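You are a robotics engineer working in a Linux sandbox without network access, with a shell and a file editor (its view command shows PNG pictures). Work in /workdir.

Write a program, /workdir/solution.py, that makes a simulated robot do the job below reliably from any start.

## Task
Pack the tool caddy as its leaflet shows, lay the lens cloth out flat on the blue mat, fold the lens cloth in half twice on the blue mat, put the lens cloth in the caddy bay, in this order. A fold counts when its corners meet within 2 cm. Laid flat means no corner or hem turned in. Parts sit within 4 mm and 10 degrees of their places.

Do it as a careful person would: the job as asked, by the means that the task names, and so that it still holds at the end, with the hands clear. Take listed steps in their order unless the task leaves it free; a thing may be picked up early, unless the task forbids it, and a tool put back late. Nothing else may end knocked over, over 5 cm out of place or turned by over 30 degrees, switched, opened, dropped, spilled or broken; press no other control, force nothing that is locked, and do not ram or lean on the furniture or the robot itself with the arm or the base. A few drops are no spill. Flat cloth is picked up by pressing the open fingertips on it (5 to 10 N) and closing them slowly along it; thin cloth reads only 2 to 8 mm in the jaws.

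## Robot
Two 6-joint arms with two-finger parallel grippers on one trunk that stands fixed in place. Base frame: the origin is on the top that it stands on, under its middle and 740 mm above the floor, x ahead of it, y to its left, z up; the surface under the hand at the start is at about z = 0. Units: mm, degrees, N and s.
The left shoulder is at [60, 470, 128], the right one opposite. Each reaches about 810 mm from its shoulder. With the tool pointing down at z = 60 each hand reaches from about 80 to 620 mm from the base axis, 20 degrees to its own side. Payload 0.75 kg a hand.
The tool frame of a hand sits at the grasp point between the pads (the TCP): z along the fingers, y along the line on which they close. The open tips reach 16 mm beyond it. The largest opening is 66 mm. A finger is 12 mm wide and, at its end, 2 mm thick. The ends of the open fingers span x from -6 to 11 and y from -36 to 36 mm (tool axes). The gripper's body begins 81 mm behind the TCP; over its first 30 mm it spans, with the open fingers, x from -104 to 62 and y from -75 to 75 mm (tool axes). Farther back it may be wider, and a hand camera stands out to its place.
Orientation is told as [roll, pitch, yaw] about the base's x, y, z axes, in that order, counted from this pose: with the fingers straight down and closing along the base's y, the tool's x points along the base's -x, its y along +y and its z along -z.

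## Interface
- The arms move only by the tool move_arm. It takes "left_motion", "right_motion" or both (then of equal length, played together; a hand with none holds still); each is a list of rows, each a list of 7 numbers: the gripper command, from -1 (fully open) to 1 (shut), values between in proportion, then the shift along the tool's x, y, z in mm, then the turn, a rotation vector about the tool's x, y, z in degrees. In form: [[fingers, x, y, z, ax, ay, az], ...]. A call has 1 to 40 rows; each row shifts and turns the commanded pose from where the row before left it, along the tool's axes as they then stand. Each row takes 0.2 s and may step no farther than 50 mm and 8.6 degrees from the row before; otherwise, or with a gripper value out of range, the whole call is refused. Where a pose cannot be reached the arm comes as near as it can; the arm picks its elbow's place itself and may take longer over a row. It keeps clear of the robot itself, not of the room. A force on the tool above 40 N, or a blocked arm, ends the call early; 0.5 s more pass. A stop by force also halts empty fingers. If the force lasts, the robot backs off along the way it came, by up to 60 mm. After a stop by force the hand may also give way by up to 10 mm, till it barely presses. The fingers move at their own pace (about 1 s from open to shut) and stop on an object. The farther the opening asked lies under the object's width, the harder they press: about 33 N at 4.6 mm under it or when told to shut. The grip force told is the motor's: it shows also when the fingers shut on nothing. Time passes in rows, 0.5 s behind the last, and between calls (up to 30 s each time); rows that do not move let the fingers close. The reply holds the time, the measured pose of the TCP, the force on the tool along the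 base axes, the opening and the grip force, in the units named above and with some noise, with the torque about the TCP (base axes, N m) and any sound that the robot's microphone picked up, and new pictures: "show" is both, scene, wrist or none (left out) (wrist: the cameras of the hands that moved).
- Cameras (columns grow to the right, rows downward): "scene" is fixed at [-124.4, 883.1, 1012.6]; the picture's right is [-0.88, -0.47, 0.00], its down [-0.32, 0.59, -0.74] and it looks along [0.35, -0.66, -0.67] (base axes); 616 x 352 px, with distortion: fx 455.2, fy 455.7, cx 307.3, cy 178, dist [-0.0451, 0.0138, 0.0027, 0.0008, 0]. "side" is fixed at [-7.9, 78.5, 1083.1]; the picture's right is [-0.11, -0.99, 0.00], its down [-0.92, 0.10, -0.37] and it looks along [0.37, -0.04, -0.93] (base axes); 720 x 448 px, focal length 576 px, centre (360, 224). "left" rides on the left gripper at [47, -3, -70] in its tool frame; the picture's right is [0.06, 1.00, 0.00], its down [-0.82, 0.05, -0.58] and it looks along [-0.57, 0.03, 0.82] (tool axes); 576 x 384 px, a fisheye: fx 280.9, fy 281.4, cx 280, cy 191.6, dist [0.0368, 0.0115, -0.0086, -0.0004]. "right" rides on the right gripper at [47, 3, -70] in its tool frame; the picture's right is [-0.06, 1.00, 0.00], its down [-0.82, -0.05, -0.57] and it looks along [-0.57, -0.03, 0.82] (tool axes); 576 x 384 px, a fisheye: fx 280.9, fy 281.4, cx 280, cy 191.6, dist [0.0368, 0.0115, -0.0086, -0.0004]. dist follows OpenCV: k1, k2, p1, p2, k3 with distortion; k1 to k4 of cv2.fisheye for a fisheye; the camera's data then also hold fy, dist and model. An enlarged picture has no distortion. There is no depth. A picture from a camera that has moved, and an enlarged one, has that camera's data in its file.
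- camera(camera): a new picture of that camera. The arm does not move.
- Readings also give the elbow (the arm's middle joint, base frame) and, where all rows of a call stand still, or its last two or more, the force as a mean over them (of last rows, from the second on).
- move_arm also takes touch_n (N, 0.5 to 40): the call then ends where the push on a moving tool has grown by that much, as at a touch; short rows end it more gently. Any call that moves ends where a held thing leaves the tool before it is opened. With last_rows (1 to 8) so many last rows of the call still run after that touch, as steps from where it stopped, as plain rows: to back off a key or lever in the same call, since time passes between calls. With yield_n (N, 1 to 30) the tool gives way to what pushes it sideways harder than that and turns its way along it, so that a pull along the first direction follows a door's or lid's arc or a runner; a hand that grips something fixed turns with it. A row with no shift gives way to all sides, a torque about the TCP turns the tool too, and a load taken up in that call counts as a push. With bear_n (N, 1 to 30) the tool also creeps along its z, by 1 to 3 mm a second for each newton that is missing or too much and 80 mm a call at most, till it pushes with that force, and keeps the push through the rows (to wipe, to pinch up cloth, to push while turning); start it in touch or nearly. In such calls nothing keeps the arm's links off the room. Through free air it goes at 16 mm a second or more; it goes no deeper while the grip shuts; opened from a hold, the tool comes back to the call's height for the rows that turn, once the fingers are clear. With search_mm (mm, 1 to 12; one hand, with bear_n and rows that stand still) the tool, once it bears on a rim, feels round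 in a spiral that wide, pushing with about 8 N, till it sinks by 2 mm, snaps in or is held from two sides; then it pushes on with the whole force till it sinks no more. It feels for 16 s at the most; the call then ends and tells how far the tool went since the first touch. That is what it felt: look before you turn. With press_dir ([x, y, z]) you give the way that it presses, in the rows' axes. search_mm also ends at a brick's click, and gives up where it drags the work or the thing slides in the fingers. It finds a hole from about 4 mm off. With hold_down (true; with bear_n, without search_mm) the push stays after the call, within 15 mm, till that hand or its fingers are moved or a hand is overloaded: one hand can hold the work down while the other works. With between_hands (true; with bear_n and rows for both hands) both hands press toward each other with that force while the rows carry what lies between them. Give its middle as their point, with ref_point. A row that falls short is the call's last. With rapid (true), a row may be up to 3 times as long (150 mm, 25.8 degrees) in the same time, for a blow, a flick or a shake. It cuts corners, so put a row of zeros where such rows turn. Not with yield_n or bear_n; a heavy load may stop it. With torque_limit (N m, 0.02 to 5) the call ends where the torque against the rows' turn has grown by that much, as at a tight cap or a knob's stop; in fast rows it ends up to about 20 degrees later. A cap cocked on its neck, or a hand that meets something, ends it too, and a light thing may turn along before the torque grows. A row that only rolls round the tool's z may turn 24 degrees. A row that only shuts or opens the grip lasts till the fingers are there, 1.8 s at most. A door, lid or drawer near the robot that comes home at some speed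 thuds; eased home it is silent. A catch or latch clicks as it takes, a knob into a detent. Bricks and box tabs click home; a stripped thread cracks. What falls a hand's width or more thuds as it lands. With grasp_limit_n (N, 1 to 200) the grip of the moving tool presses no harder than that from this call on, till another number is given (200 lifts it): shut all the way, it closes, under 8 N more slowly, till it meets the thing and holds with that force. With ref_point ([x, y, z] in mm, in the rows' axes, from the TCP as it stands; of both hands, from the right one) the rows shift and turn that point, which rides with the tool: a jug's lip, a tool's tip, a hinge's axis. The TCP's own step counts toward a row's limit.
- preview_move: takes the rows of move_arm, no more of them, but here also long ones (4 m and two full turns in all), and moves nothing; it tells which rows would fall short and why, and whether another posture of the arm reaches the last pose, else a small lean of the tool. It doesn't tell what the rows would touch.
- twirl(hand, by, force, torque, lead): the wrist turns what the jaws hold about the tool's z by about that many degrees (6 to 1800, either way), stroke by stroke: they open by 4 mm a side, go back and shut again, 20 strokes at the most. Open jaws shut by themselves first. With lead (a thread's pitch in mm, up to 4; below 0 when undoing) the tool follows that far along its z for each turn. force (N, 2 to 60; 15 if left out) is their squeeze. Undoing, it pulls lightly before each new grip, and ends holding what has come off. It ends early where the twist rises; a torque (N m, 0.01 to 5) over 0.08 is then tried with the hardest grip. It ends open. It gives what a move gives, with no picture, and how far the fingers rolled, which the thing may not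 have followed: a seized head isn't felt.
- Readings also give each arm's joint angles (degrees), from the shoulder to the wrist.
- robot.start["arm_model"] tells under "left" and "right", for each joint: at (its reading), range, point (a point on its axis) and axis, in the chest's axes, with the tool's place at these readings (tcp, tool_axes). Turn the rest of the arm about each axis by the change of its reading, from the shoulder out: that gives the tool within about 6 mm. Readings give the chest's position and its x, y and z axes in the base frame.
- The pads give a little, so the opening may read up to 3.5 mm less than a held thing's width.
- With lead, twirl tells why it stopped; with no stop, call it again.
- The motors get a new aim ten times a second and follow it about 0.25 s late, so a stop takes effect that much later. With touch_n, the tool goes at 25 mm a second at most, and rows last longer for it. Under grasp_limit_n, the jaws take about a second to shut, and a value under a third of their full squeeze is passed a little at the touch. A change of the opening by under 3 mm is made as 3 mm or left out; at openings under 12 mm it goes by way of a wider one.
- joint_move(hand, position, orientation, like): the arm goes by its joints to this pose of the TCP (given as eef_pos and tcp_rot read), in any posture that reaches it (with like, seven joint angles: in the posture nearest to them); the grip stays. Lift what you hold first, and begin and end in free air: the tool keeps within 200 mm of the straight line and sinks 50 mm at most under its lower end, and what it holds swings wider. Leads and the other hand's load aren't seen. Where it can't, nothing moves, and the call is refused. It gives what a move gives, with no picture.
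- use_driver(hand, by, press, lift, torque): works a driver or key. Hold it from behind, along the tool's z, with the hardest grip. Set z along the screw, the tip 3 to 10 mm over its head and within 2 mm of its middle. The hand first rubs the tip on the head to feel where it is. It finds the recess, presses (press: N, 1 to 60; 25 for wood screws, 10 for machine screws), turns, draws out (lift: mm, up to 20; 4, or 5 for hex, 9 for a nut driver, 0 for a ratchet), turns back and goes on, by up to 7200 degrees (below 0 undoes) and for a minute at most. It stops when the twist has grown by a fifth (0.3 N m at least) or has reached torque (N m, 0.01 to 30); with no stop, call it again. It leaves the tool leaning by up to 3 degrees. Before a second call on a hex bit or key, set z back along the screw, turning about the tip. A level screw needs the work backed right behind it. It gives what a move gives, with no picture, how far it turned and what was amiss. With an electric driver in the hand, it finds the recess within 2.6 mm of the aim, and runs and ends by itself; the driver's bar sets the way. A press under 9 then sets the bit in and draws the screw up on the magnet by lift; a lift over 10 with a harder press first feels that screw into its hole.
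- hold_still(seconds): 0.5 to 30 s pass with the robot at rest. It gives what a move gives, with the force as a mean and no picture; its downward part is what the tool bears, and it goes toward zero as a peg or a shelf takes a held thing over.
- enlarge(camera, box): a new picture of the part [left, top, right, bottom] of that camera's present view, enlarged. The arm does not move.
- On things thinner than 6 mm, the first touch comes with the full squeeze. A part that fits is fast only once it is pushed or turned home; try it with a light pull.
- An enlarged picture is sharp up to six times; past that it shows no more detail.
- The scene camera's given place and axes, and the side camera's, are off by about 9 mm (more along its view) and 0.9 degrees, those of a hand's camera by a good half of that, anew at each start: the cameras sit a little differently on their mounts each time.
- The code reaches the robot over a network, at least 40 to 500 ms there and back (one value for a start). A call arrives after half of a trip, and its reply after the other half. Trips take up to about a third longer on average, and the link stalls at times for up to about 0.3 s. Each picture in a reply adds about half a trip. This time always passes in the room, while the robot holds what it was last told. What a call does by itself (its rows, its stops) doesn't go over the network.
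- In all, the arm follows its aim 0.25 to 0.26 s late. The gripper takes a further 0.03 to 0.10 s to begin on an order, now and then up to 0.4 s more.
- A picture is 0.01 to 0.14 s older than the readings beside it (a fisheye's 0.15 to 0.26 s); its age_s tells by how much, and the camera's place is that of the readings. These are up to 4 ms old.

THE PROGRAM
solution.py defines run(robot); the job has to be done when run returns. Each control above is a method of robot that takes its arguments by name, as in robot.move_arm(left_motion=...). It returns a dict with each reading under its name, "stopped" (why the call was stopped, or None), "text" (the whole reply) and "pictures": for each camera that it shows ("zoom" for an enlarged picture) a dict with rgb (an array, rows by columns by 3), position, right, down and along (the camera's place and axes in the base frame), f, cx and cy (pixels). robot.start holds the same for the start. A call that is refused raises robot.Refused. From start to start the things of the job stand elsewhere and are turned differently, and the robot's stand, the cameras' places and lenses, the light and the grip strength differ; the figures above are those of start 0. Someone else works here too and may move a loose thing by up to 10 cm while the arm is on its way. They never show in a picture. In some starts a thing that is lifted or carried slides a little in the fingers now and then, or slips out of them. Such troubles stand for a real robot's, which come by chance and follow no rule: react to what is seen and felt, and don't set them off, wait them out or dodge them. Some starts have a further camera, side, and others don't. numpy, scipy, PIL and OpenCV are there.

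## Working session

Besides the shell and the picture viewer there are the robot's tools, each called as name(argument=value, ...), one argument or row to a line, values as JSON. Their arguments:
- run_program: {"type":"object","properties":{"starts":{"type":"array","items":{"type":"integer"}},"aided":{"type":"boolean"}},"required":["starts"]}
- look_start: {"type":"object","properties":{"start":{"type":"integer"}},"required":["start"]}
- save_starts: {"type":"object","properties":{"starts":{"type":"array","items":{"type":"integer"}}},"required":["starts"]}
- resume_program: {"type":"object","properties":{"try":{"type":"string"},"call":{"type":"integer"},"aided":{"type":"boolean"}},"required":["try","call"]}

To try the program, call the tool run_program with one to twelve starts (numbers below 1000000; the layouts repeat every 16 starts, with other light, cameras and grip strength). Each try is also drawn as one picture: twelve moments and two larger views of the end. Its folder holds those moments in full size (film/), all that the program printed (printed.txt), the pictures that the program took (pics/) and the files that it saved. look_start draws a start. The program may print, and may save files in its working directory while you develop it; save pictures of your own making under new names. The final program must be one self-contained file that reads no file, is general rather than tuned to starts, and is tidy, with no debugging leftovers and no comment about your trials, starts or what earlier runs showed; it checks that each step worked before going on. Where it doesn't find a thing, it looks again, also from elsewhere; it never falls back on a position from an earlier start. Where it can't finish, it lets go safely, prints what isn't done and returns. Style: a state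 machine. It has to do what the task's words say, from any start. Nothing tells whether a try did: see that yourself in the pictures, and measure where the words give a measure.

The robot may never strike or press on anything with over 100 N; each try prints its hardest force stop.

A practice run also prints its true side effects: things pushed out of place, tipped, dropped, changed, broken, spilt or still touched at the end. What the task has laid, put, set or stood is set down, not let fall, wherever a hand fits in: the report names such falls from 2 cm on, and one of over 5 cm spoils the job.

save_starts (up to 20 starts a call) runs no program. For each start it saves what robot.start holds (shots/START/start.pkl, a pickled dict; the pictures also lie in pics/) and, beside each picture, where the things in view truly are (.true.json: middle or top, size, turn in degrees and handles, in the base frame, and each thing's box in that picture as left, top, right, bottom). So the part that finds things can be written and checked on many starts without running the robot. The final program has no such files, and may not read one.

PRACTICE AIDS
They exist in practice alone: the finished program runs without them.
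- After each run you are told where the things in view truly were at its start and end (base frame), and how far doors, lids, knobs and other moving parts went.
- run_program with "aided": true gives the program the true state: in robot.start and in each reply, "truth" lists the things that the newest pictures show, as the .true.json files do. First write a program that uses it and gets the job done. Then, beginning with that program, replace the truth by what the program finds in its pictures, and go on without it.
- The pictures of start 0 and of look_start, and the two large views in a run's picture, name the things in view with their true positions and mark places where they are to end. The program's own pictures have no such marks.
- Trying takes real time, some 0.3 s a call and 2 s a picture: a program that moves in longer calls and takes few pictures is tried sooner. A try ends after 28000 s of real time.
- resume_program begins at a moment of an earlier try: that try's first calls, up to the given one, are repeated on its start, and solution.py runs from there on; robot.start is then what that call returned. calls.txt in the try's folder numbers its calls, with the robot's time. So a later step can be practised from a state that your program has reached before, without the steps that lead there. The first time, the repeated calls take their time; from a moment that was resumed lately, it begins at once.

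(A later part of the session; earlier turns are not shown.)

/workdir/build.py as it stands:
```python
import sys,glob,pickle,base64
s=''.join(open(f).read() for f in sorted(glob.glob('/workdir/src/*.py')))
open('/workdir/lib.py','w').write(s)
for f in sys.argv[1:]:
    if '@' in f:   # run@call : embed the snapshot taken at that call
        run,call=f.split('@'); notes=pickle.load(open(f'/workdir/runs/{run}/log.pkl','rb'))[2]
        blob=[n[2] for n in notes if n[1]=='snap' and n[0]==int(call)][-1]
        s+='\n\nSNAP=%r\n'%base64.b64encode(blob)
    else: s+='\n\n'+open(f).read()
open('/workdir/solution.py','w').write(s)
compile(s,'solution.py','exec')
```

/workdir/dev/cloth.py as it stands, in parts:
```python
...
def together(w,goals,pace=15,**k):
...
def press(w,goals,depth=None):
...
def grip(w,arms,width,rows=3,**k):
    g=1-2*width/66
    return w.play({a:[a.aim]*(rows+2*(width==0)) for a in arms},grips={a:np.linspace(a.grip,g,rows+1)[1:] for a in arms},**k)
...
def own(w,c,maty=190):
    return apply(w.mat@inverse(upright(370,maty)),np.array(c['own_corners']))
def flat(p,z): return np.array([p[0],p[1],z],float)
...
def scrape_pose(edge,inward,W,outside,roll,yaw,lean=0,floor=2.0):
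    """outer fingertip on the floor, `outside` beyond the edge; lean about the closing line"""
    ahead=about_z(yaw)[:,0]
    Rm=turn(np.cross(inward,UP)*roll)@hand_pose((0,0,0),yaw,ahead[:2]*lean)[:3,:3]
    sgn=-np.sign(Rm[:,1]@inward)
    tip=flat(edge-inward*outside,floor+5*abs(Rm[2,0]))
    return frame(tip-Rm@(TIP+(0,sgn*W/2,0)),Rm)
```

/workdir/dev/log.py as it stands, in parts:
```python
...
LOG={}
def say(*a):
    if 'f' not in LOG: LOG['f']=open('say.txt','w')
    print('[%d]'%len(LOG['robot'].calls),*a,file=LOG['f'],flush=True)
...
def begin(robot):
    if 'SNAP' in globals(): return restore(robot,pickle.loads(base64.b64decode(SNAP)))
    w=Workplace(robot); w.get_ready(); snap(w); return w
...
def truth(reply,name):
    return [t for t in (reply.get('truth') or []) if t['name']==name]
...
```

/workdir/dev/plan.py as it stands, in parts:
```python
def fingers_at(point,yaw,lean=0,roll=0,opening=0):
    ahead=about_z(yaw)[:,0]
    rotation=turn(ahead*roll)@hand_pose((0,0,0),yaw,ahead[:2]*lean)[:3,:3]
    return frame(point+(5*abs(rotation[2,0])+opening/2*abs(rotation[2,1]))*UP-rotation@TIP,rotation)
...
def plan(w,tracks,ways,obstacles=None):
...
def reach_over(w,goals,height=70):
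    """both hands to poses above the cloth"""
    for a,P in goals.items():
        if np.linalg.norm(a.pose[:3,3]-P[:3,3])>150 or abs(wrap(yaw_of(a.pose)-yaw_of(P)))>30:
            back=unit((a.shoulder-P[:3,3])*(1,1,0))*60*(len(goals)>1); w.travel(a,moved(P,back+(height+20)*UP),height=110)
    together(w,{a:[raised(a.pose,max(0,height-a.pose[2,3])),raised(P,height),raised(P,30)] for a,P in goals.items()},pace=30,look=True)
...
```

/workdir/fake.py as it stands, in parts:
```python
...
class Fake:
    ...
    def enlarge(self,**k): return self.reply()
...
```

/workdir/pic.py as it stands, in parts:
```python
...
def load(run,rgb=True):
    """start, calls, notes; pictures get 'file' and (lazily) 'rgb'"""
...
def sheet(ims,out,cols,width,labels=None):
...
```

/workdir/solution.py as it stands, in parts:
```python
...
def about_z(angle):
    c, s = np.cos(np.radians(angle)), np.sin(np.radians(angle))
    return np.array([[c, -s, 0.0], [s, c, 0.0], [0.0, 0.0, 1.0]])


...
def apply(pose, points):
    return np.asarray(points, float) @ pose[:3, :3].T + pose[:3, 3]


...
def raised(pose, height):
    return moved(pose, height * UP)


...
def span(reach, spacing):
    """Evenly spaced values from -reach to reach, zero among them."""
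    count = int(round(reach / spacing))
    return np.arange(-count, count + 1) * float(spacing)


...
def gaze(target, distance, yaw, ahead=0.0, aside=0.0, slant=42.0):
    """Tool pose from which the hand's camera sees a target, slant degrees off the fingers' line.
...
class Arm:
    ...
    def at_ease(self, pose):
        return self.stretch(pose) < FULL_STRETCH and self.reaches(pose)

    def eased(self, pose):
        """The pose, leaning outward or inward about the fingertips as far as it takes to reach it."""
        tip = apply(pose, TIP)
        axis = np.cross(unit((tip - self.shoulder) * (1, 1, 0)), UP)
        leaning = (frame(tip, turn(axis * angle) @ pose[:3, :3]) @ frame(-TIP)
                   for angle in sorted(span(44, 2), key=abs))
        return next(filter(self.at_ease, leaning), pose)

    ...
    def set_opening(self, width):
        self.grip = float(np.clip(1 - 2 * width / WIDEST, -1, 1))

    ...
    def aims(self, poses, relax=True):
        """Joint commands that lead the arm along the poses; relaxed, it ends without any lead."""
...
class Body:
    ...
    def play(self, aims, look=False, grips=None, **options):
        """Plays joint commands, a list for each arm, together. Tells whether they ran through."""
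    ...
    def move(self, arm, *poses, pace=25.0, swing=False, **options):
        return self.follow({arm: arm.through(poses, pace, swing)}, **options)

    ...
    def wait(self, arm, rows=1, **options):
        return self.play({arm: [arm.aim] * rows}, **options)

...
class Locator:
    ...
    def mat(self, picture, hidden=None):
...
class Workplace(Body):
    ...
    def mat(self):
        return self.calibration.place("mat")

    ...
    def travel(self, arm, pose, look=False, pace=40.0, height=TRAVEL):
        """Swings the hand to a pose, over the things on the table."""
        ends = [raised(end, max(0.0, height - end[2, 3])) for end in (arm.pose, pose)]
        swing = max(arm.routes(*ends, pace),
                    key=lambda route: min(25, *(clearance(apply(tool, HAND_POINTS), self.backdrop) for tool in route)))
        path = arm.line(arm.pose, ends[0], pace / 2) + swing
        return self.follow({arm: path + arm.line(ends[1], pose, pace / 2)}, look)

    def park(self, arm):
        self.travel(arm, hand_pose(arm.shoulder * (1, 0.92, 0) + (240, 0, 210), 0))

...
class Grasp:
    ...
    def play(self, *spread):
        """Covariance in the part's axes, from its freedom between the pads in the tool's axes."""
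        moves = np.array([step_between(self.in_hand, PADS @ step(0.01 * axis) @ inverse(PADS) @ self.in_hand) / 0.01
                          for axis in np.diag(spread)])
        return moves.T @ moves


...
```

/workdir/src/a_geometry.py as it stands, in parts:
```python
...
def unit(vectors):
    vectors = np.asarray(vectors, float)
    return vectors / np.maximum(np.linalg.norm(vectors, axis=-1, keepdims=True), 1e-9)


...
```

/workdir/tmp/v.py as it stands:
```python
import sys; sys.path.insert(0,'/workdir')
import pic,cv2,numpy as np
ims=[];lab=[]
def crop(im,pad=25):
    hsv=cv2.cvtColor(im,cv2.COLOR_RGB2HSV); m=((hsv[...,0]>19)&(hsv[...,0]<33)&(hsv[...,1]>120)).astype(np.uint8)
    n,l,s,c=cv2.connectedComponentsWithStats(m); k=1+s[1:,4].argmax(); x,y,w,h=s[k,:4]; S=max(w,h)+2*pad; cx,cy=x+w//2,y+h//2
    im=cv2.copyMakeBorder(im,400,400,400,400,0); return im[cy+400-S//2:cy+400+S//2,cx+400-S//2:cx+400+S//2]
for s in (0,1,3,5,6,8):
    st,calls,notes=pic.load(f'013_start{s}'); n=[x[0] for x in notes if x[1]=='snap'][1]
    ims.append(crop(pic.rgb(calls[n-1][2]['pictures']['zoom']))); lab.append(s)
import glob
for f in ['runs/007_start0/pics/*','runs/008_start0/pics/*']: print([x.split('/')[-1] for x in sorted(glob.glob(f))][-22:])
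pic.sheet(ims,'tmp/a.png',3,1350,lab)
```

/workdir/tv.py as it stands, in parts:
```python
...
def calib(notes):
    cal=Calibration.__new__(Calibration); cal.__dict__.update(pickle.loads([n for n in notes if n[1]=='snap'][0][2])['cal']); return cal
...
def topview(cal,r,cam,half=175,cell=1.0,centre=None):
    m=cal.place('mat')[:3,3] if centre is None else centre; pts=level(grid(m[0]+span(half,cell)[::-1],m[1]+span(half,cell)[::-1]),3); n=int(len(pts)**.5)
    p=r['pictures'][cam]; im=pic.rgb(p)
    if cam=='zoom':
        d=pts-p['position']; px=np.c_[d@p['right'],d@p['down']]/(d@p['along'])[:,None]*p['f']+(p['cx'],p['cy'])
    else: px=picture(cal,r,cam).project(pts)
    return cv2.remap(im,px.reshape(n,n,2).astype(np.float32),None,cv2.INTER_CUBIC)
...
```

View /workdir/tmp/a.png

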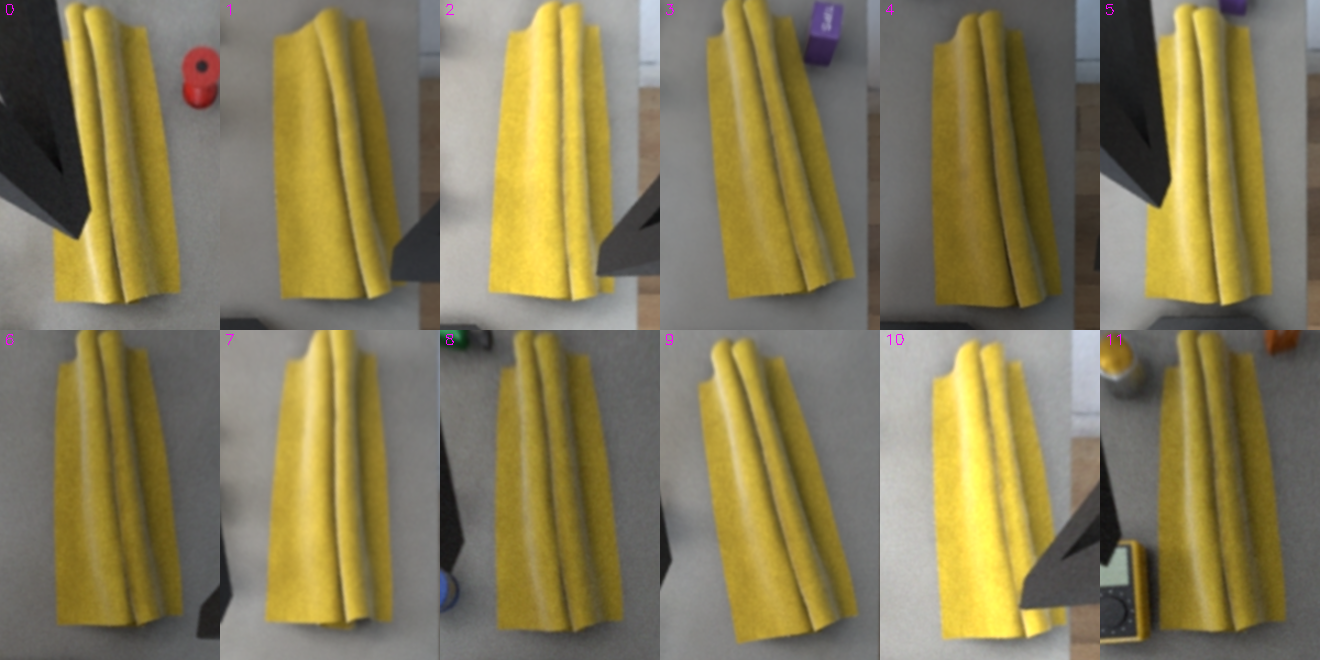

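```bash
cd /workdir; for s in 1 3 8 9 2 7; do echo "== $s"; sed -n '/FOLD1/,$p' runs/017_start$s/printed.txt | cut -c1-150 | grep -v plan | head -24; done
```

```text
== 1
FOLD1
  closed ('l', 1.8, np.float64(33.7), np.float64(3.3), np.float64(2.53)) ('r', 1.8, np.float64(33.6), np.float64(3.1), np.float64(8.47))
  holds ('l', 1.8) ('r', 1.8)
 [117] pulled 228,77,3 222,-101,87 468,-101,77 464,70,9 0.73 109
 [119] down 227,75,3 220,32,3 461,27,4 463,70,9 0.46 27
 [126] fold1 226,75,3 222,78,13 456,81,24 466,71,8 0.49 24
RESULT1 [-4.  3. 10.] [-10.  10.  16.]
  closed ('l', 9.0, np.float64(31.6), np.float64(4.9), np.float64(2.07)) ('r', 1.8, np.float64(32.9), np.float64(4.2), np.float64(1.36))
  holds ('l', 9.0) ('r', 1.8)
 [137] up 226,75,3 221,78,13 337,71,100 399,-1,3 0.34 100
 [145] fold2 226,75,3 221,79,13 231,82,11 337,8,22 0.28 30
RESULT2 136
  closed ('r', 2.1, np.float64(40.2), np.float64(4.1), np.float64(1.1))
  holds ('r', 2.1)
 [153] hangs 228,72,3 323,-19,165 330,-13,152 355,-12,4 0.28 165
 [155] in bay 490,-138,8 445,-157,39 452,-151,25 500,-248,8 0.22 61
 [159] end 490,-138,9 423,-148,15 430,-145,17 500,-249,8 0.23 58
RESULT3 127 [-22.  17.  12.]
== 3
FOLD1
  closed ('r', 8.9, np.float64(35.5), np.float64(3.5), np.float64(5.82)) ('l', 2.2, np.float64(32.6), np.float64(4.8), np.float64(2.33))
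  holds ('r', 1.4) ('l', 2.2)
 [138] pulled 486,132,9 474,-57,86 227,-48,84 244,142,3 0.8 100
 [140] down 487,134,10 489,87,4 242,105,8 244,137,3 0.49 20
 [147] fold1 490,137,5 484,135,10 243,131,14 244,137,3 0.5 15
RESULT1 [-1. -6. 11.] [-6. -2.  5.]
  closed ('l', 1.6, np.float64(29.1), np.float64(6.4), np.float64(2.41)) ('r', 1.6, np.float64(27.6), np.float64(7.6), np.float64(3.02))
  holds ('l', 1.6) ('r', 1.6)
 [158] up 365,133,90 364,126,106 245,135,14 244,137,3 0.32 106
 [166] fold2 239,127,10 235,127,7 235,133,9 244,137,3 0.28 21
RESULT2 13
  closed ('r', 2.7, np.float64(37.2), np.float64(6.2), np.float64(1.67))
  holds ('r', 2.7)
 [174] hangs 347,39,162 333,29,154 336,33,149 267,141,3 0.23 162
 [176] in bay 465,-94,39 451,-107,33 454,-104,27 502,-65,8 0.27 39
 [180] end 449,-78,13 436,-88,12 438,-88,10 502,-65,8 0.29 36
RESULT3 70 [-29.  57.  11.]
== 8
FOLD1
Traceback (most recent call last):
  File "solution.py", line 1126, in run
    try: trial(robot)
         ~~~~~^^^^^^^
  File "solution.py", line 1352, in trial
    G=take(holds,ids); lead(w,holds,pull,pace=18,look=True); C,_=see('pulled')
  File "solution.py", line 1315, in take
    gather(w,{a:holds[a] for a in corners},{a:v[0] for a,v in hw.items()},{a:v[1] for a,v in hw.items()},*spec,floor=2+0.8*(spec[0]>spec[1]))
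                ~~~~~^^^
TypeError: 'NoneType' object is not subscriptable
== 9
== 2
== 7
FOLD1
  call 113 move_arm stopped: in row 3 (left hand): the held thing left the tool; the commanded p
  closed ('r', 1.8, np.float64(23.4), np.float64(4.3), np.float64(6.93)) ('l', 2.1, np.float64(18.2), np.float64(5.6), np.float64(6.37))
  holds ('r', 1.8) ('l', 2.1)
 [124] pulled 241,130,4 240,-53,75 483,-60,93 481,125,13 0.77 103
 [126] down 241,130,5 242,87,4 487,75,11 481,123,14 0.46 25
 [133] fold1 241,130,4 246,86,10 484,114,24 484,126,6 0.46 24
RESULT1 [  5. -44.   6.] [  0. -12.  18.]
  closed ('l', 8.2, np.float64(12.7), np.float64(6.6), np.float64(16.26)) ('r', 1.6, np.float64(4.7), np.float64(6.0), np.float64(10.83))
  holds ('l', 1.9) ('r', 1.4)
 [145] up 241,129,5 265,107,15 376,118,87 370,105,79 0.3 90
 [153] fold2 241,129,7 261,107,9 247,114,6 287,106,12 0.24 30
RESULT2 52
  closed ('r', 3.5, np.float64(21.0), np.float64(6.1), np.float64(11.98))
  holds ('r', 2.9)
 [161] hangs 244,125,11 257,110,8 344,20,141 393,20,7 0.31 152
 [163] in bay 321,41,8 413,18,11 502,-168,26 463,-68,8 0.43 40
 [167] end 321,41,8 414,19,11 517,-166,39 463,-68,8 0.43 40
RESULT3 286 [-55.  94.  16.]
```

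```bash
cd /workdir; sed -n '160,170p' runs/017_start3/calls.txt | cut -c1-140; python3 - <<'E'
import pic
st,calls,notes=pic.load('017_start3'); print([n[0] for n in notes if n[1]=='snap'])
E
cat > dev/exp.py <<'E'
X,Y=np.eye(3)[:2]
def mat_y(w): return round((w.mat[1,3]-40)/50)*50+40
def watcher(w):
    maty=mat_y(w); cam='side' if 'side' in LOG.get('cams',('side',)) else 'scene'
    def see(tag='',box=None):
        r=w.robot.enlarge(camera=cam,box=box or ([150,100,600,380] if cam=='side' else [100,40,500,330])); c=truth(r,'lens cloth')[0]; C=own(w,c,maty)
        say(tag,' '.join('%d,%d,%d'%tuple(p) for p in C),c['lies_open'],int(c['top_z']),'spread',round(max(np.linalg.norm(a-b) for a in C for b in C)))
        return C,c['lies_open']
    return see
def rolled(edge,way,width,roll,yaw,lean,floor):
    """outer fingertip on the floor at edge"""
    return scrape_pose(edge,way,width,0,roll,yaw,lean,floor)
def scrape(w,specs,G,W,stack,floor=2.0,rows=8,extra=4.0,most=24):
    """specs: arm -> (edge point, way, yaw, lean)"""
    shares=np.linspace(0,1,rows+1); paths={}
    for a,(edge,way,yaw,lean) in specs.items():
        paths[a]=[]
        for s in shares:
            width=W*(1-s); roll=np.degrees(np.arcsin(min(stack/max(width,1e-3),np.sin(np.radians(most)))))
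            paths[a].append(rolled(edge+way*(G-width*np.cos(np.radians(roll))),way,width,roll,yaw,lean,floor))
        a.set_opening(W)
    goals={a:p[0] for a,p in paths.items()}; reach_over(w,goals); depth=press(w,goals)
    say('pressed',*[(a.side[0],round(depth[a],1),a.force[2],(a.pose-goals[a])[:3,3].round(1)) for a in goals])
    w.wait(next(iter(goals)),look=True); g0={a:a.grip for a in goals}
    done=0
    for part in (slice(1,rows//2+1),slice(rows//2+1,None)):
        ok=w.play({a:a.aims([raised(P,-depth[a]-extra/a.stiffness) for P in paths[a][part]],False)[:-2] for a in goals},look=True,grips={a:g0[a]+(1-g0[a])*shares[part] for a in goals})
        say('closing',ok,*[(a.side[0],a.opening,a.force[2],(a.pose-paths[a][part][-1])[:3,3].round(1)) for a in goals])
    grip(w,list(goals),0,1)
    together(w,{a:[raised(a.pose,16)] for a in goals},pace=8,look=True)
    say('holds',*[(a.side[0],a.opening) for a in goals])
def least_lean(arm,make):
    for lean in sorted(span(44,2),key=abs):
        if all(arm.at_ease(P) for P in make(lean)): return lean
    say('no lean'); return 0
E
cat > dev/e4b.py <<'E'
def trial(robot):
    w=begin(robot); R=w.right; see=watcher(w); C,_=see('start'); bay=apply(w.caddy,(90,0,0))
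    spine=np.array([C[:,0].mean()+121,C[:,1].mean()-62,2]); way=-X; G,W=26,38; yaw=90
    lean=least_lean(R,lambda l:[rolled(spine+way*(G-W),way,W,10,yaw,l,2),rolled(spine+way*G,way,0,24,yaw,l,2)]); say('lean',lean)
    scrape(w,{R:(spine,way,yaw,lean)},G,W,6.0); see('held')
    t=R.tip; centre=spine-60*X; end=bay-Y*(60-G+8)
    pts=[(centre+about_z(-a)@(t-centre)*(1,1,0)*1.0+about_z(-a)@X*a*0.9,a,z) for a,z in ((15,25),(35,35),(55,45))]
    wall=flat(bay+Y*106,0)
    pts+=[(wall+(-25,25,0),75,62),(wall+(0,-40,0),90,60),(end+Y*35,90,40),(end,90,18)]
    poses=[R.eased(fingers_at(flat(p,z),yaw-a,0,18)) for p,a,z in pts]
    w.move(R,*poses[:3],pace=15,look=True); see('turned'); w.move(R,*poses[3:5],pace=15,look=True); see('over'); w.move(R,*poses[5:],pace=15,look=True); see('in')
    grip(w,[R],26,2,look=True); w.move(R,raised(R.pose,90),look=True); w.travel(R,gaze(bay,250,20,-10),look=True); w.park(R); C,_=see('end'); say(C.mean(0)-bay)
E
python3 build.py dev/log.py dev/cloth.py dev/plan.py dev/exp.py dev/e4b.py 017_start3@166; grep -n "^def fingers_at" solution.py
```

```text
160 486.6 s move_arm
161 489.8 s move_arm
162 492.4 s move_arm
163 497.6 s move_arm
164 504.9 s move_arm
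165 508.4 s move_arm
166 508.8 s enlarge
167 512.7 s move_arm
168 515.1 s move_arm
169 517.3 s move_arm
170 519.0 s move_arm
[26, 57, 94, 111, 128, 147, 166]
475:def fingers_at(point, yaw, lean=0.0, roll=0.0, opening=0.0):
1936:def fingers_at(point,yaw,lean=0,roll=0,opening=0):
```

```bash
cd /workdir; python3 - <<'E'
import pic
st,calls,notes=pic.load('017_start3'); print(list(st['pictures']),calls[165][1])
E
```

```text
['scene', 'right', 'left', 'side'] {'camera': 'side', 'box': [172, 111, 466, 334]}
```

resume_program(
  try="017_start3",
  call=166,
  aided=true,
)

```text
start 3: the program ran to its end; ended at 553 s after 22 calls; force stops 0; side effects: none; picture: runs/019_start3/film.png
truly, at the start (base frame, mm): solder pump middle [458.0, -351.0, 11.0], turned -91.0 degrees; tip pack middle [428.0, -565.0, 17.0], turned 172.0 degrees; pocket multimeter middle [121.0, -300.0, 15.0], turned -65.0 degrees; meter battery middle [501.0, -455.0, 24.0], turned 43.0 degrees; meter battery middle [531.0, -319.0, 24.0], turned -20.0 degrees; flux bottle middle [398.0, -382.0, 39.0], turned 126.0 degrees; solder spool middle [323.0, -344.0, 15.0], turned 113.0 degrees; tip cleaner middle [507.0, -389.0, 14.0], turned 89.0 degrees; wire spool middle [353.0, -282.0, 17.0], turned -88.0 degrees; wire spool middle [652.0, -392.0, 17.0], turned 71.0 degrees; lens cloth middle [330.0, -523.0, 12.0], its own corners [[204.0, -484.0, 1.0], [224.0, -597.0, 1.0], [458.0, -540.0, 1.0], [439.0, -465.0, 1.0]], 42% lying open; blue mat top [370.0, 140.0, 2.0], turned -90.0 degrees; caddy bay top [482.0, -140.0, 7.0], turned -90.0 degrees; brown mailer right back ear middle [401.0, 502.0, 2.0], turned to 0.0 degrees (shut 90.0, open 0.0); brown mailer right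 wall top middle [320.0, 460.0, 2.0], turned to 0.0 degrees (shut 90.0, open 0.0); brown mailer right outer wall middle [320.0, 493.0, 2.0], turned to -0.0 degrees (shut 90.0, open 0.0)
truly, at the end (base frame, mm): solder pump middle [458.0, -351.0, 11.0], turned -91.0 degrees; tip pack middle [428.0, -563.0, 17.0], turned 168.0 degrees; pocket multimeter middle [121.0, -300.0, 15.0], turned -65.0 degrees; meter battery middle [501.0, -455.0, 24.0], turned 43.0 degrees; meter battery middle [531.0, -319.0, 24.0], turned -20.0 degrees; flux bottle middle [398.0, -382.0, 39.0], turned 126.0 degrees; solder spool middle [323.0, -344.0, 15.0], turned 113.0 degrees; tip cleaner middle [507.0, -389.0, 14.0], turned 89.0 degrees; wire spool middle [353.0, -282.0, 17.0], turned -88.0 degrees; wire spool middle [652.0, -392.0, 17.0], turned 71.0 degrees; lens cloth middle [475.0, -129.0, 11.0], its own corners [[517.0, -67.0, 14.0], [515.0, -62.0, 10.0], [506.0, -50.0, 15.0], [511.0, -52.0, 8.0]], 28% lying open; blue mat top [370.0, 140.0, 2.0], turned -90.0 degrees; caddy bay top [482.0, -140.0, 7.0], turned -90.0 degrees; relay box middle [270.0, 345.0, 11.0], turned -90.0 degrees; brown mailer right inner wall middle [320.0, 428.0, 2.0], turned to 0.0 degrees (shut 90.0, open 0.0); brown mailer right wall top middle [320.0, 460.0, 2.0], turned to 0.0 degrees (shut 90.0, open 0.0)
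truly, parts that move: brown mailer right back ear turns from 90 (shut) to 0 (open) degrees: 0 at the start, 0 to 0 on the way, 0 at the end; brown mailer right wall top turns from 90 (shut) to 0 (open) degrees: 0 at the start, 0 to 0 on the way, 0 at the end; brown mailer right outer wall turns from 90 (shut) to 0 (open) degrees: -0 at the start, -0 to -0 on the way, -0 at the end; brown mailer right inner wall turns from 90 (shut) to 0 (open) degrees: 0 at the start, 0 to 0 on the way, 0 at the end
```

```bash
cd /workdir; cat runs/019_start3/say.txt; python3 pic.py 019_start3 5 1900 1-30
```

```text
[1] start 239,127,10 235,127,7 235,133,9 244,137,3 0.28 21 spread 14
[1] lean 22.0
[5] pressed ('r', np.float64(4.3), np.float64(13.93), array([ 0.3, -0.4,  0.8]))
[7] closing True ('r', 19.4, np.float64(5.6), array([10.3, -1.1,  1.4]))
[8] closing True ('r', 3.0, np.float64(3.4), array([ 7.3, -1. ,  2.1]))
[10] holds ('r', 2.2)
[11] held 239,129,10 235,129,7 231,135,9 241,138,3 0.26 30 spread 12
[13] turned 313,98,8 309,99,7 309,108,9 316,108,3 0.25 66 spread 12
[15] over 503,33,5 499,35,5 488,46,9 493,44,3 0.24 85 spread 20
[17] in 520,-64,14 518,-60,10 508,-48,15 513,-50,8 0.27 42 spread 19
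[22] end 520,-65,14 518,-60,10 508,-48,15 513,-50,8 0.28 25 spread 20
[22] [30.33 81.74 11.75]
17 pictures
```

View /workdir/tmp/a.png

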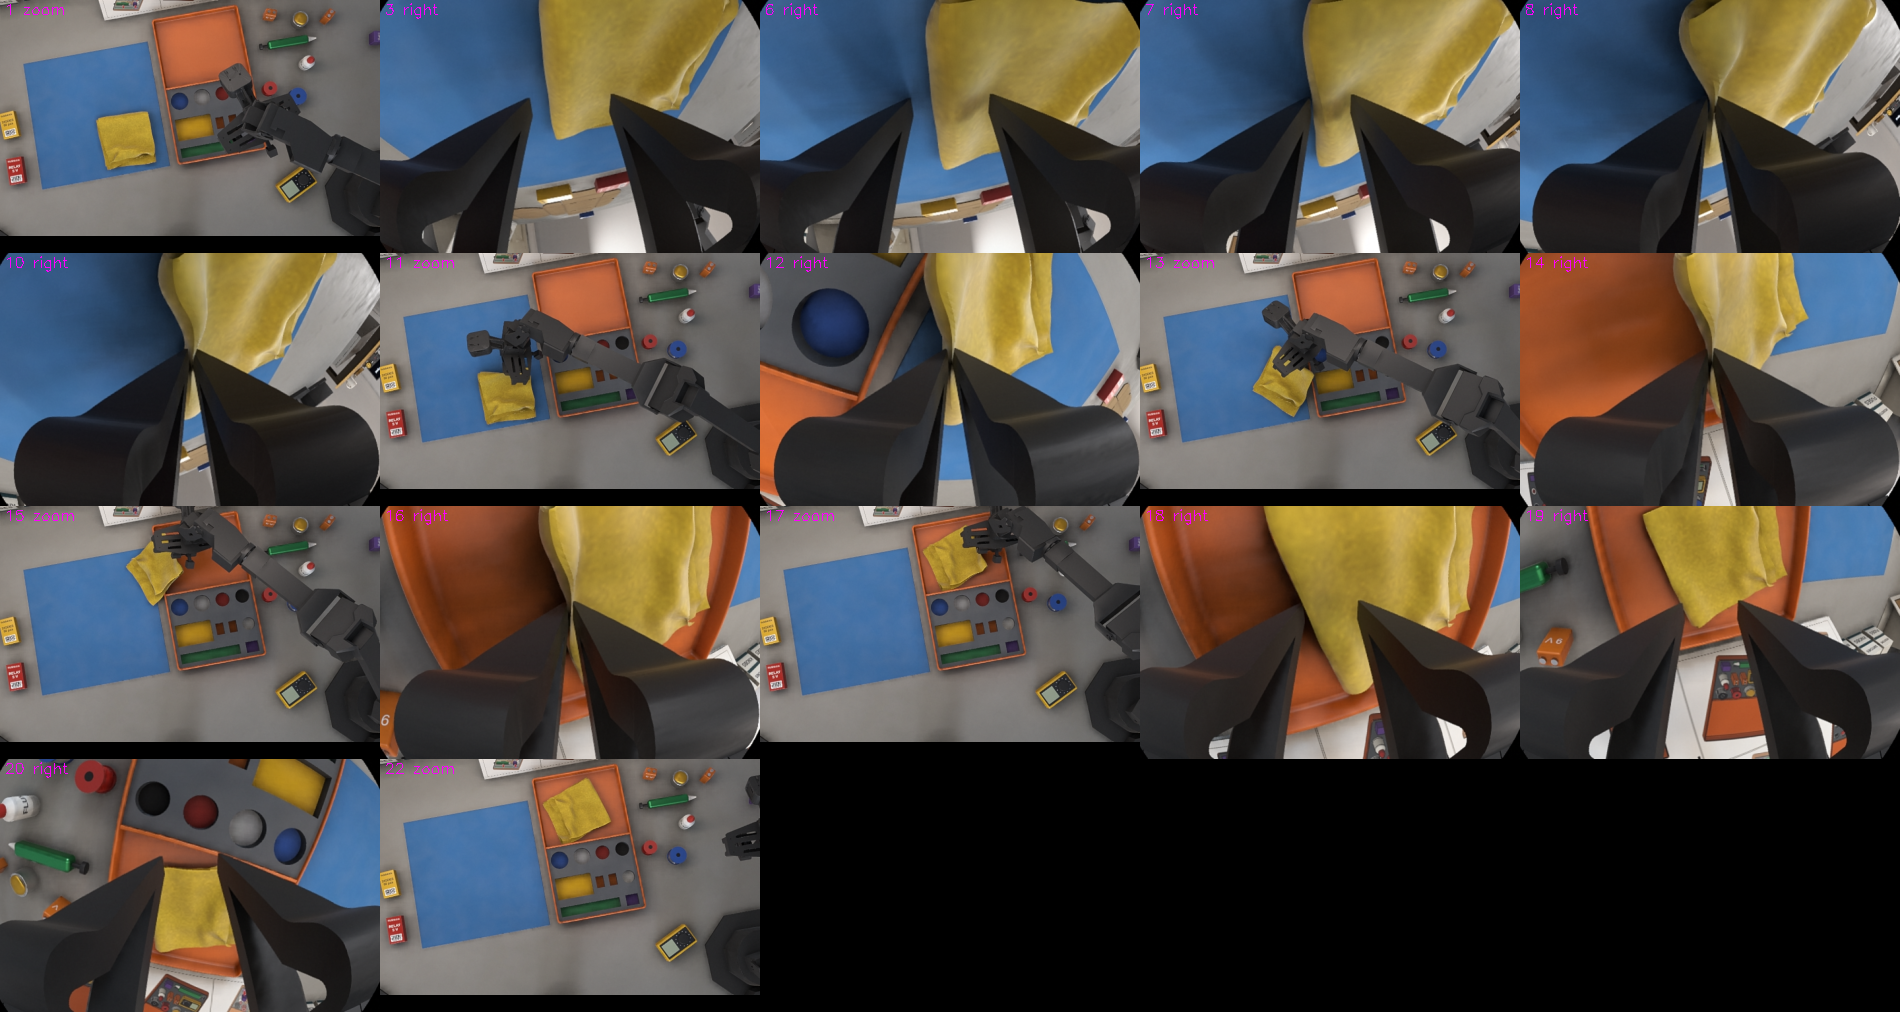

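```bash
cd /workdir; cat > dev/e4b.py <<'E'
def trial(robot):
    w=begin(robot); R=w.right; see=watcher(w); C,_=see('start'); bay=apply(w.caddy,(90,0,0)); wall=flat(bay+Y*106,0)
    spine=np.array([C[:,0].mean()+121,C[:,1].mean()-62,2]); way=-X; yaw=90
    if V in (1,2):
        G,W=18,30
        lean=least_lean(R,lambda l:[rolled(spine+way*(G-W),way,W,10,yaw,l,2),rolled(spine+way*G,way,0,24,yaw,l,2)])
        scrape(w,{R:(spine,way,yaw,lean)},G,W,5.5,rows=6); see('held'); t=R.tip; end=bay-Y*(60-G+8)
    if V==1:
        pts=[(t+(45,-3,0),5,22),(t+(90,-20,0),25,28),(wall+(-15,35,0),55,45),(wall+(5,-10,0),80,52),(wall+(5,-60,0),90,48),(end+Y*35,90,34),(end,90,18)]
        poses=[R.eased(fingers_at(flat(p,z),yaw-a,0,18)) for p,a,z in pts]
    if V==2:
        pts=[(t+(-10,0,0),0,70),(t+(-50,0,0),0,130),(t+(-50,0,0),20,185),(bay+Y*50,90,185),(bay+Y*50,90,125),(bay+Y*15,90,90),(bay-Y*25,90,50),(end,90,18)]
        poses=[R.eased(fingers_at(flat(p,z),yaw-a,0,18)) for p,a,z in pts]
    if V==3:
        corner=spine-Y*60; way=unit(Y-X); yaw=135; spot=corner+way*22
        lean=least_lean(R,lambda l:[fingers_at(flat(spot,2),yaw,l)]); P=fingers_at(flat(spot,2),yaw,lean); R.set_opening(62)
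        reach_over(w,{R:P}); d=press(w,{R:P}); w.wait(R,look=True); grip(w,[R],30,3,look=True); grip(w,[R],0,3,look=True); w.move(R,raised(R.pose,16),pace=8,look=True)
        say('holds',R.opening); see('held'); t=R.tip; end=bay+(45,-52,0)
        pts=[(t+(50,-5,0),-10,24),(t+(110,-20,0),-10,34),(wall+(10,0,0),5,50),(wall+(25,-60,0),20,50),(end+(-12,35,0),20,34),(end,10,18)]
        poses=[R.eased(fingers_at(flat(p,z),yaw-a,lean/2)) for p,a,z in pts]
    w.move(R,*poses[:3],pace=15,look=True); see('turned'); w.move(R,*poses[3:5],pace=15,look=True); see('over'); w.move(R,*poses[5:],pace=15,look=True); see('in')
    grip(w,[R],26,2,look=True); w.move(R,raised(R.pose,90),look=True); w.park(R); C,_=see('end'); say(C.mean(0)-bay)
E
cat > go.sh <<'E'
#!/bin/bash
# go.sh V script snapshot
echo "V=$1" > tmp/v.py; python3 build.py dev/log.py dev/cloth.py dev/plan.py dev/exp.py tmp/v.py "${@:2}"
E
chmod +x go.sh; ./go.sh 1 dev/e4b.py 017_start3@166
```

```text
(no output)
```

resume_program(
  try="017_start3",
  call=166,
  aided=true,
)

```text
start 3: the program ran to its end; ended at 548 s after 21 calls; force stops 0; side effects: none; picture: runs/020_start3/film.png
truly, at the start (base frame, mm): solder pump middle [458.0, -351.0, 11.0], turned -91.0 degrees; tip pack middle [428.0, -565.0, 17.0], turned 172.0 degrees; pocket multimeter middle [121.0, -300.0, 15.0], turned -65.0 degrees; meter battery middle [501.0, -455.0, 24.0], turned 43.0 degrees; meter battery middle [531.0, -319.0, 24.0], turned -20.0 degrees; flux bottle middle [398.0, -382.0, 39.0], turned 126.0 degrees; solder spool middle [323.0, -344.0, 15.0], turned 113.0 degrees; tip cleaner middle [507.0, -389.0, 14.0], turned 89.0 degrees; wire spool middle [353.0, -282.0, 17.0], turned -88.0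 degrees; wire spool middle [652.0, -392.0, 17.0], turned 71.0 degrees; lens cloth middle [330.0, -523.0, 12.0], its own corners [[204.0, -484.0, 1.0], [224.0, -597.0, 1.0], [458.0, -540.0, 1.0], [439.0, -465.0, 1.0]], 42% lying open; blue mat top [370.0, 140.0, 2.0], turned -90.0 degrees; caddy bay top [482.0, -140.0, 7.0], turned -90.0 degrees; brown mailer right back ear middle [401.0, 502.0, 2.0], turned to 0.0 degrees (shut 90.0, open 0.0); brown mailer right wall top middle [320.0, 460.0, 2.0], turned to 0.0 degrees (shut 90.0, open 0.0); brown mailer right outer wall middle [320.0, 493.0, 2.0], turned to -0.0 degrees (shut 90.0, open 0.0)
truly, at the end (base frame, mm): solder pump middle [458.0, -351.0, 11.0], turned -91.0 degrees; tip pack middle [428.0, -563.0, 17.0], turned 168.0 degrees; pocket multimeter middle [121.0, -300.0, 15.0], turned -65.0 degrees; meter battery middle [501.0, -455.0, 24.0], turned 43.0 degrees; meter battery middle [531.0, -319.0, 24.0], turned -20.0 degrees; flux bottle middle [398.0, -382.0, 39.0], turned 126.0 degrees; solder spool middle [323.0, -344.0, 15.0], turned 113.0 degrees; tip cleaner middle [507.0, -389.0, 14.0], turned 89.0 degrees; wire spool middle [353.0, -282.0, 17.0], turned -88.0 degrees; wire spool middle [652.0, -392.0, 17.0], turned 71.0 degrees; lens cloth middle [473.0, -136.0, 11.0], its own corners [[510.0, -71.0, 14.0], [507.0, -67.0, 10.0], [504.0, -56.0, 15.0], [510.0, -57.0, 8.0]], 28% lying open; blue mat top [370.0, 140.0, 2.0], turned -90.0 degrees; caddy bay top [482.0, -140.0, 7.0], turned -90.0 degrees; relay box middle [270.0, 345.0, 11.0], turned -90.0 degrees; brown mailer right inner wall middle [320.0, 428.0, 2.0], turned to 0.0 degrees (shut 90.0, open 0.0); brown mailer right wall top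 middle [320.0, 460.0, 2.0], turned to 0.0 degrees (shut 90.0, open 0.0)
truly, parts that move: brown mailer right back ear turns from 90 (shut) to 0 (open) degrees: 0 at the start, 0 to 0 on the way, 0 at the end; brown mailer right wall top turns from 90 (shut) to 0 (open) degrees: 0 at the start, 0 to 0 on the way, 0 at the end; brown mailer right outer wall turns from 90 (shut) to 0 (open) degrees: -0 at the start, -0 to -0 on the way, -0 at the end; brown mailer right inner wall turns from 90 (shut) to 0 (open) degrees: 0 at the start, 0 to 0 on the way, 0 at the end
```

```bash
cd /workdir; ./go.sh 2 dev/e4b.py 017_start3@166
```

```text
(no output)
```

resume_program(
  try="017_start3",
  call=166,
  aided=true,
)

```text
start 3: the program ran to its end; ended at 552 s after 21 calls; force stops 0; side effects: none; picture: runs/021_start3/film.png
truly, at the start (base frame, mm): solder pump middle [458.0, -351.0, 11.0], turned -91.0 degrees; tip pack middle [428.0, -565.0, 17.0], turned 172.0 degrees; pocket multimeter middle [121.0, -300.0, 15.0], turned -65.0 degrees; meter battery middle [501.0, -455.0, 24.0], turned 43.0 degrees; meter battery middle [531.0, -319.0, 24.0], turned -20.0 degrees; flux bottle middle [398.0, -382.0, 39.0], turned 126.0 degrees; solder spool middle [323.0, -344.0, 15.0], turned 113.0 degrees; tip cleaner middle [507.0, -389.0, 14.0], turned 89.0 degrees; wire spool middle [353.0, -282.0, 17.0], turned -88.0 degrees; wire spool middle [652.0, -392.0, 17.0], turned 71.0 degrees; lens cloth middle [330.0, -523.0, 12.0], its own corners [[204.0, -484.0, 1.0], [224.0, -597.0, 1.0], [458.0, -540.0, 1.0], [439.0, -465.0, 1.0]], 42% lying open; blue mat top [370.0, 140.0, 2.0], turned -90.0 degrees; caddy bay top [482.0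, -140.0, 7.0], turned -90.0 degrees; brown mailer right back ear middle [401.0, 502.0, 2.0], turned to 0.0 degrees (shut 90.0, open 0.0); brown mailer right wall top middle [320.0, 460.0, 2.0], turned to 0.0 degrees (shut 90.0, open 0.0); brown mailer right outer wall middle [320.0, 493.0, 2.0], turned to -0.0 degrees (shut 90.0, open 0.0)
truly, at the end (base frame, mm): solder pump middle [458.0, -351.0, 11.0], turned -91.0 degrees; tip pack middle [428.0, -563.0, 17.0], turned 168.0 degrees; pocket multimeter middle [121.0, -300.0, 15.0], turned -65.0 degrees; meter battery middle [501.0, -455.0, 24.0], turned 43.0 degrees; meter battery middle [531.0, -319.0, 24.0], turned -20.0 degrees; flux bottle middle [398.0, -382.0, 39.0], turned 126.0 degrees; solder spool middle [323.0, -344.0, 15.0], turned 113.0 degrees; tip cleaner middle [507.0, -389.0, 14.0], turned 89.0 degrees; wire spool middle [353.0, -282.0, 17.0], turned -88.0 degrees; wire spool middle [652.0, -392.0, 17.0], turned 71.0 degrees; lens cloth middle [473.0, -144.0, 19.0], its own corners [[517.0, -70.0, 19.0], [493.0, -85.0, 8.0], [495.0, -89.0, 14.0], [501.0, -124.0, 8.0]], 23% lying open; blue mat top [370.0, 140.0, 2.0], turned -90.0 degrees; caddy bay top [482.0, -140.0, 7.0], turned -90.0 degrees; relay box middle [270.0, 345.0, 11.0], turned -90.0 degrees; brown mailer right inner wall middle [320.0, 428.0, 2.0], turned to 0.0 degrees (shut 90.0, open 0.0); brown mailer right wall top middle [320.0, 460.0, 2.0], turned to 0.0 degrees (shut 90.0, open 0.0)
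truly, parts that move: brown mailer right back ear turns from 90 (shut) to 0 (open) degrees: 0 at the start, 0 to 0 on the way, 0 at the end; brown mailer right wall top turns from 90 (shut) to 0 (open) degrees: 0 at the start, 0 to 0 on the way, 0 at the end; brown mailer right outer wall turns from 90 (shut) to 0 (open) degrees: -0 at the start, -0 to -0 on the way, -0 at the end; brown mailer right inner wall turns from 90 (shut) to 0 (open) degrees: 0 at the start, 0 to 0 on the way, 0 at the end
```

```bash
cd /workdir; ./go.sh 3 dev/e4b.py 017_start3@166
```

```text
(no output)
```

resume_program(
  try="017_start3",
  call=166,
  aided=true,
)

```text
start 3: the program ran to its end; ended at 559 s after 22 calls; force stops 0; side effects: none; picture: runs/022_start3/film.png
truly, at the start (base frame, mm): solder pump middle [458.0, -351.0, 11.0], turned -91.0 degrees; tip pack middle [428.0, -565.0, 17.0], turned 172.0 degrees; pocket multimeter middle [121.0, -300.0, 15.0], turned -65.0 degrees; meter battery middle [501.0, -455.0, 24.0], turned 43.0 degrees; meter battery middle [531.0, -319.0, 24.0], turned -20.0 degrees; flux bottle middle [398.0, -382.0, 39.0], turned 126.0 degrees; solder spool middle [323.0, -344.0, 15.0], turned 113.0 degrees; tip cleaner middle [507.0, -389.0, 14.0], turned 89.0 degrees; wire spool middle [353.0, -282.0, 17.0], turned -88.0 degrees; wire spool middle [652.0, -392.0, 17.0], turned 71.0 degrees; lens cloth middle [330.0, -523.0, 12.0], its own corners [[204.0, -484.0, 1.0], [224.0, -597.0, 1.0], [458.0, -540.0, 1.0], [439.0, -465.0, 1.0]], 42% lying open; blue mat top [370.0, 140.0, 2.0], turned -90.0 degrees; caddy bay top [482.0, -140.0, 7.0], turned -90.0 degrees; brown mailer right back ear middle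 [401.0, 502.0, 2.0], turned to 0.0 degrees (shut 90.0, open 0.0); brown mailer right wall top middle [320.0, 460.0, 2.0], turned to 0.0 degrees (shut 90.0, open 0.0); brown mailer right outer wall middle [320.0, 493.0, 2.0], turned to -0.0 degrees (shut 90.0, open 0.0)
truly, at the end (base frame, mm): solder pump middle [458.0, -351.0, 11.0], turned -91.0 degrees; tip pack middle [428.0, -563.0, 17.0], turned 168.0 degrees; pocket multimeter middle [121.0, -300.0, 15.0], turned -65.0 degrees; meter battery middle [501.0, -455.0, 24.0], turned 43.0 degrees; meter battery middle [531.0, -319.0, 24.0], turned -20.0 degrees; flux bottle middle [398.0, -382.0, 39.0], turned 126.0 degrees; solder spool middle [323.0, -344.0, 15.0], turned 113.0 degrees; tip cleaner middle [507.0, -389.0, 14.0], turned 89.0 degrees; wire spool middle [353.0, -282.0, 17.0], turned -88.0 degrees; wire spool middle [652.0, -392.0, 17.0], turned 71.0 degrees; lens cloth middle [499.0, -130.0, 14.0], its own corners [[446.0, -74.0, 14.0], [449.0, -71.0, 8.0], [458.0, -57.0, 17.0], [471.0, -49.0, 8.0]], 26% lying open; blue mat top [370.0, 140.0, 2.0], turned -90.0 degrees; caddy bay top [482.0, -140.0, 7.0], turned -90.0 degrees; relay box middle [270.0, 345.0, 11.0], turned -90.0 degrees; brown mailer right inner wall middle [320.0, 428.0, 2.0], turned to 0.0 degrees (shut 90.0, open 0.0); brown mailer right wall top middle [320.0, 460.0, 2.0], turned to 0.0 degrees (shut 90.0, open 0.0)
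truly, parts that move: brown mailer right back ear turns from 90 (shut) to 0 (open) degrees: 0 at the start, 0 to 0 on the way, 0 at the end; brown mailer right wall top turns from 90 (shut) to 0 (open) degrees: 0 at the start, 0 to 0 on the way, 0 at the end; brown mailer right outer wall turns from 90 (shut) to 0 (open) degrees: -0 at the start, -0 to -0 on the way, -0 at the end; brown mailer right inner wall turns from 90 (shut) to 0 (open) degrees: 0 at the start, 0 to 0 on the way, 0 at the end
```

```bash
cd /workdir; for r in 020 021 022; do cat runs/${r}_start3/say.txt | cut -c1-130; echo; done
```

```text
[1] start 239,127,10 235,127,7 235,133,9 244,137,3 0.28 21 spread 14
[5] pressed ('r', np.float64(4.3), np.float64(9.85), array([0.1, 0.5, 0.9]))
[7] closing True ('r', 15.4, np.float64(6.7), array([ 9.5, -1. ,  1.4]))
[8] closing True ('r', 2.4, np.float64(2.4), array([4.5, 0.2, 1.9]))
[10] holds ('r', 2.2)
[11] held 244,128,10 240,128,7 232,133,9 242,137,3 0.27 32 spread 13
[13] turned 422,103,8 418,104,6 411,112,10 418,114,3 0.25 61 spread 14
[15] over 509,19,5 504,21,5 500,32,9 505,31,3 0.24 73 spread 16
[17] in 514,-68,14 511,-65,11 506,-54,15 512,-55,8 0.26 45 spread 16
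[21] end 513,-69,14 510,-65,10 506,-54,15 512,-55,8 0.28 26 spread 16
[21] [25.85 76.72 11.75]

[1] start 239,127,10 235,127,7 235,133,9 244,137,3 0.28 21 spread 14
[5] pressed ('r', np.float64(4.3), np.float64(9.85), array([0.1, 0.5, 0.9]))
[7] closing True ('r', 15.4, np.float64(6.7), array([ 9.5, -1. ,  1.4]))
[8] closing True ('r', 2.4, np.float64(2.4), array([4.5, 0.2, 1.9]))
[10] holds ('r', 2.2)
[11] held 244,128,10 240,128,7 232,133,9 242,137,3 0.27 32 spread 13
[13] turned 295,127,74 306,117,67 299,114,51 326,108,56 0.09 191 spread 41
[15] over 507,-59,8 499,-79,8 492,-77,14 500,-115,8 0.12 151 spread 56
[17] in 520,-72,17 496,-83,8 497,-88,16 504,-123,8 0.22 46 spread 54
[21] end 520,-68,19 496,-83,8 498,-87,14 504,-122,8 0.23 41 spread 57
[21] [19.73 47.45 12.25]

[1] start 239,127,10 235,127,7 235,133,9 244,137,3 0.28 21 spread 14
[8]   call move_arm stopped: stopped in row 3 (right hand): the held thing left the tool; the commanded pose is now the
[11] holds 1.9
[12] held 240,123,7 236,124,6 237,132,9 246,136,3 0.22 46 spread 16
[14] turned 401,62,5 398,62,4 397,72,8 406,77,3 0.2 76 spread 17
[16] over 449,-37,28 453,-37,27 464,-39,40 478,-30,39 0.21 65 spread 32
[18] in 449,-70,13 453,-69,8 461,-54,17 475,-47,8 0.23 50 spread 36
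[22] end 449,-72,14 452,-69,8 460,-55,17 473,-47,8 0.26 37 spread 36
[22] [-25.9   76.5   11.75]
```

```bash
cd /workdir
python3 - <<'E'
import pic,tv
from lib import *
ims=[];lab=[]
for s in (1,3,7,8):
    st,calls,notes=pic.load(f'017_start{s}'); cal=tv.calib(notes)
    for k in [n[0] for n in notes if n[1]=='snap'][2:]:
        j=max(i for i in range(k-3,k) if 'left' in calls[i-1][2]['pictures'])
        ims.append(tv.topview(cal,calls[j-1][2],'left',165)); lab.append(f'{s}:{j}')
print(len(ims)); pic.sheet(ims,'tmp/a.png',5,1655,lab)
E
```

```text
16
```

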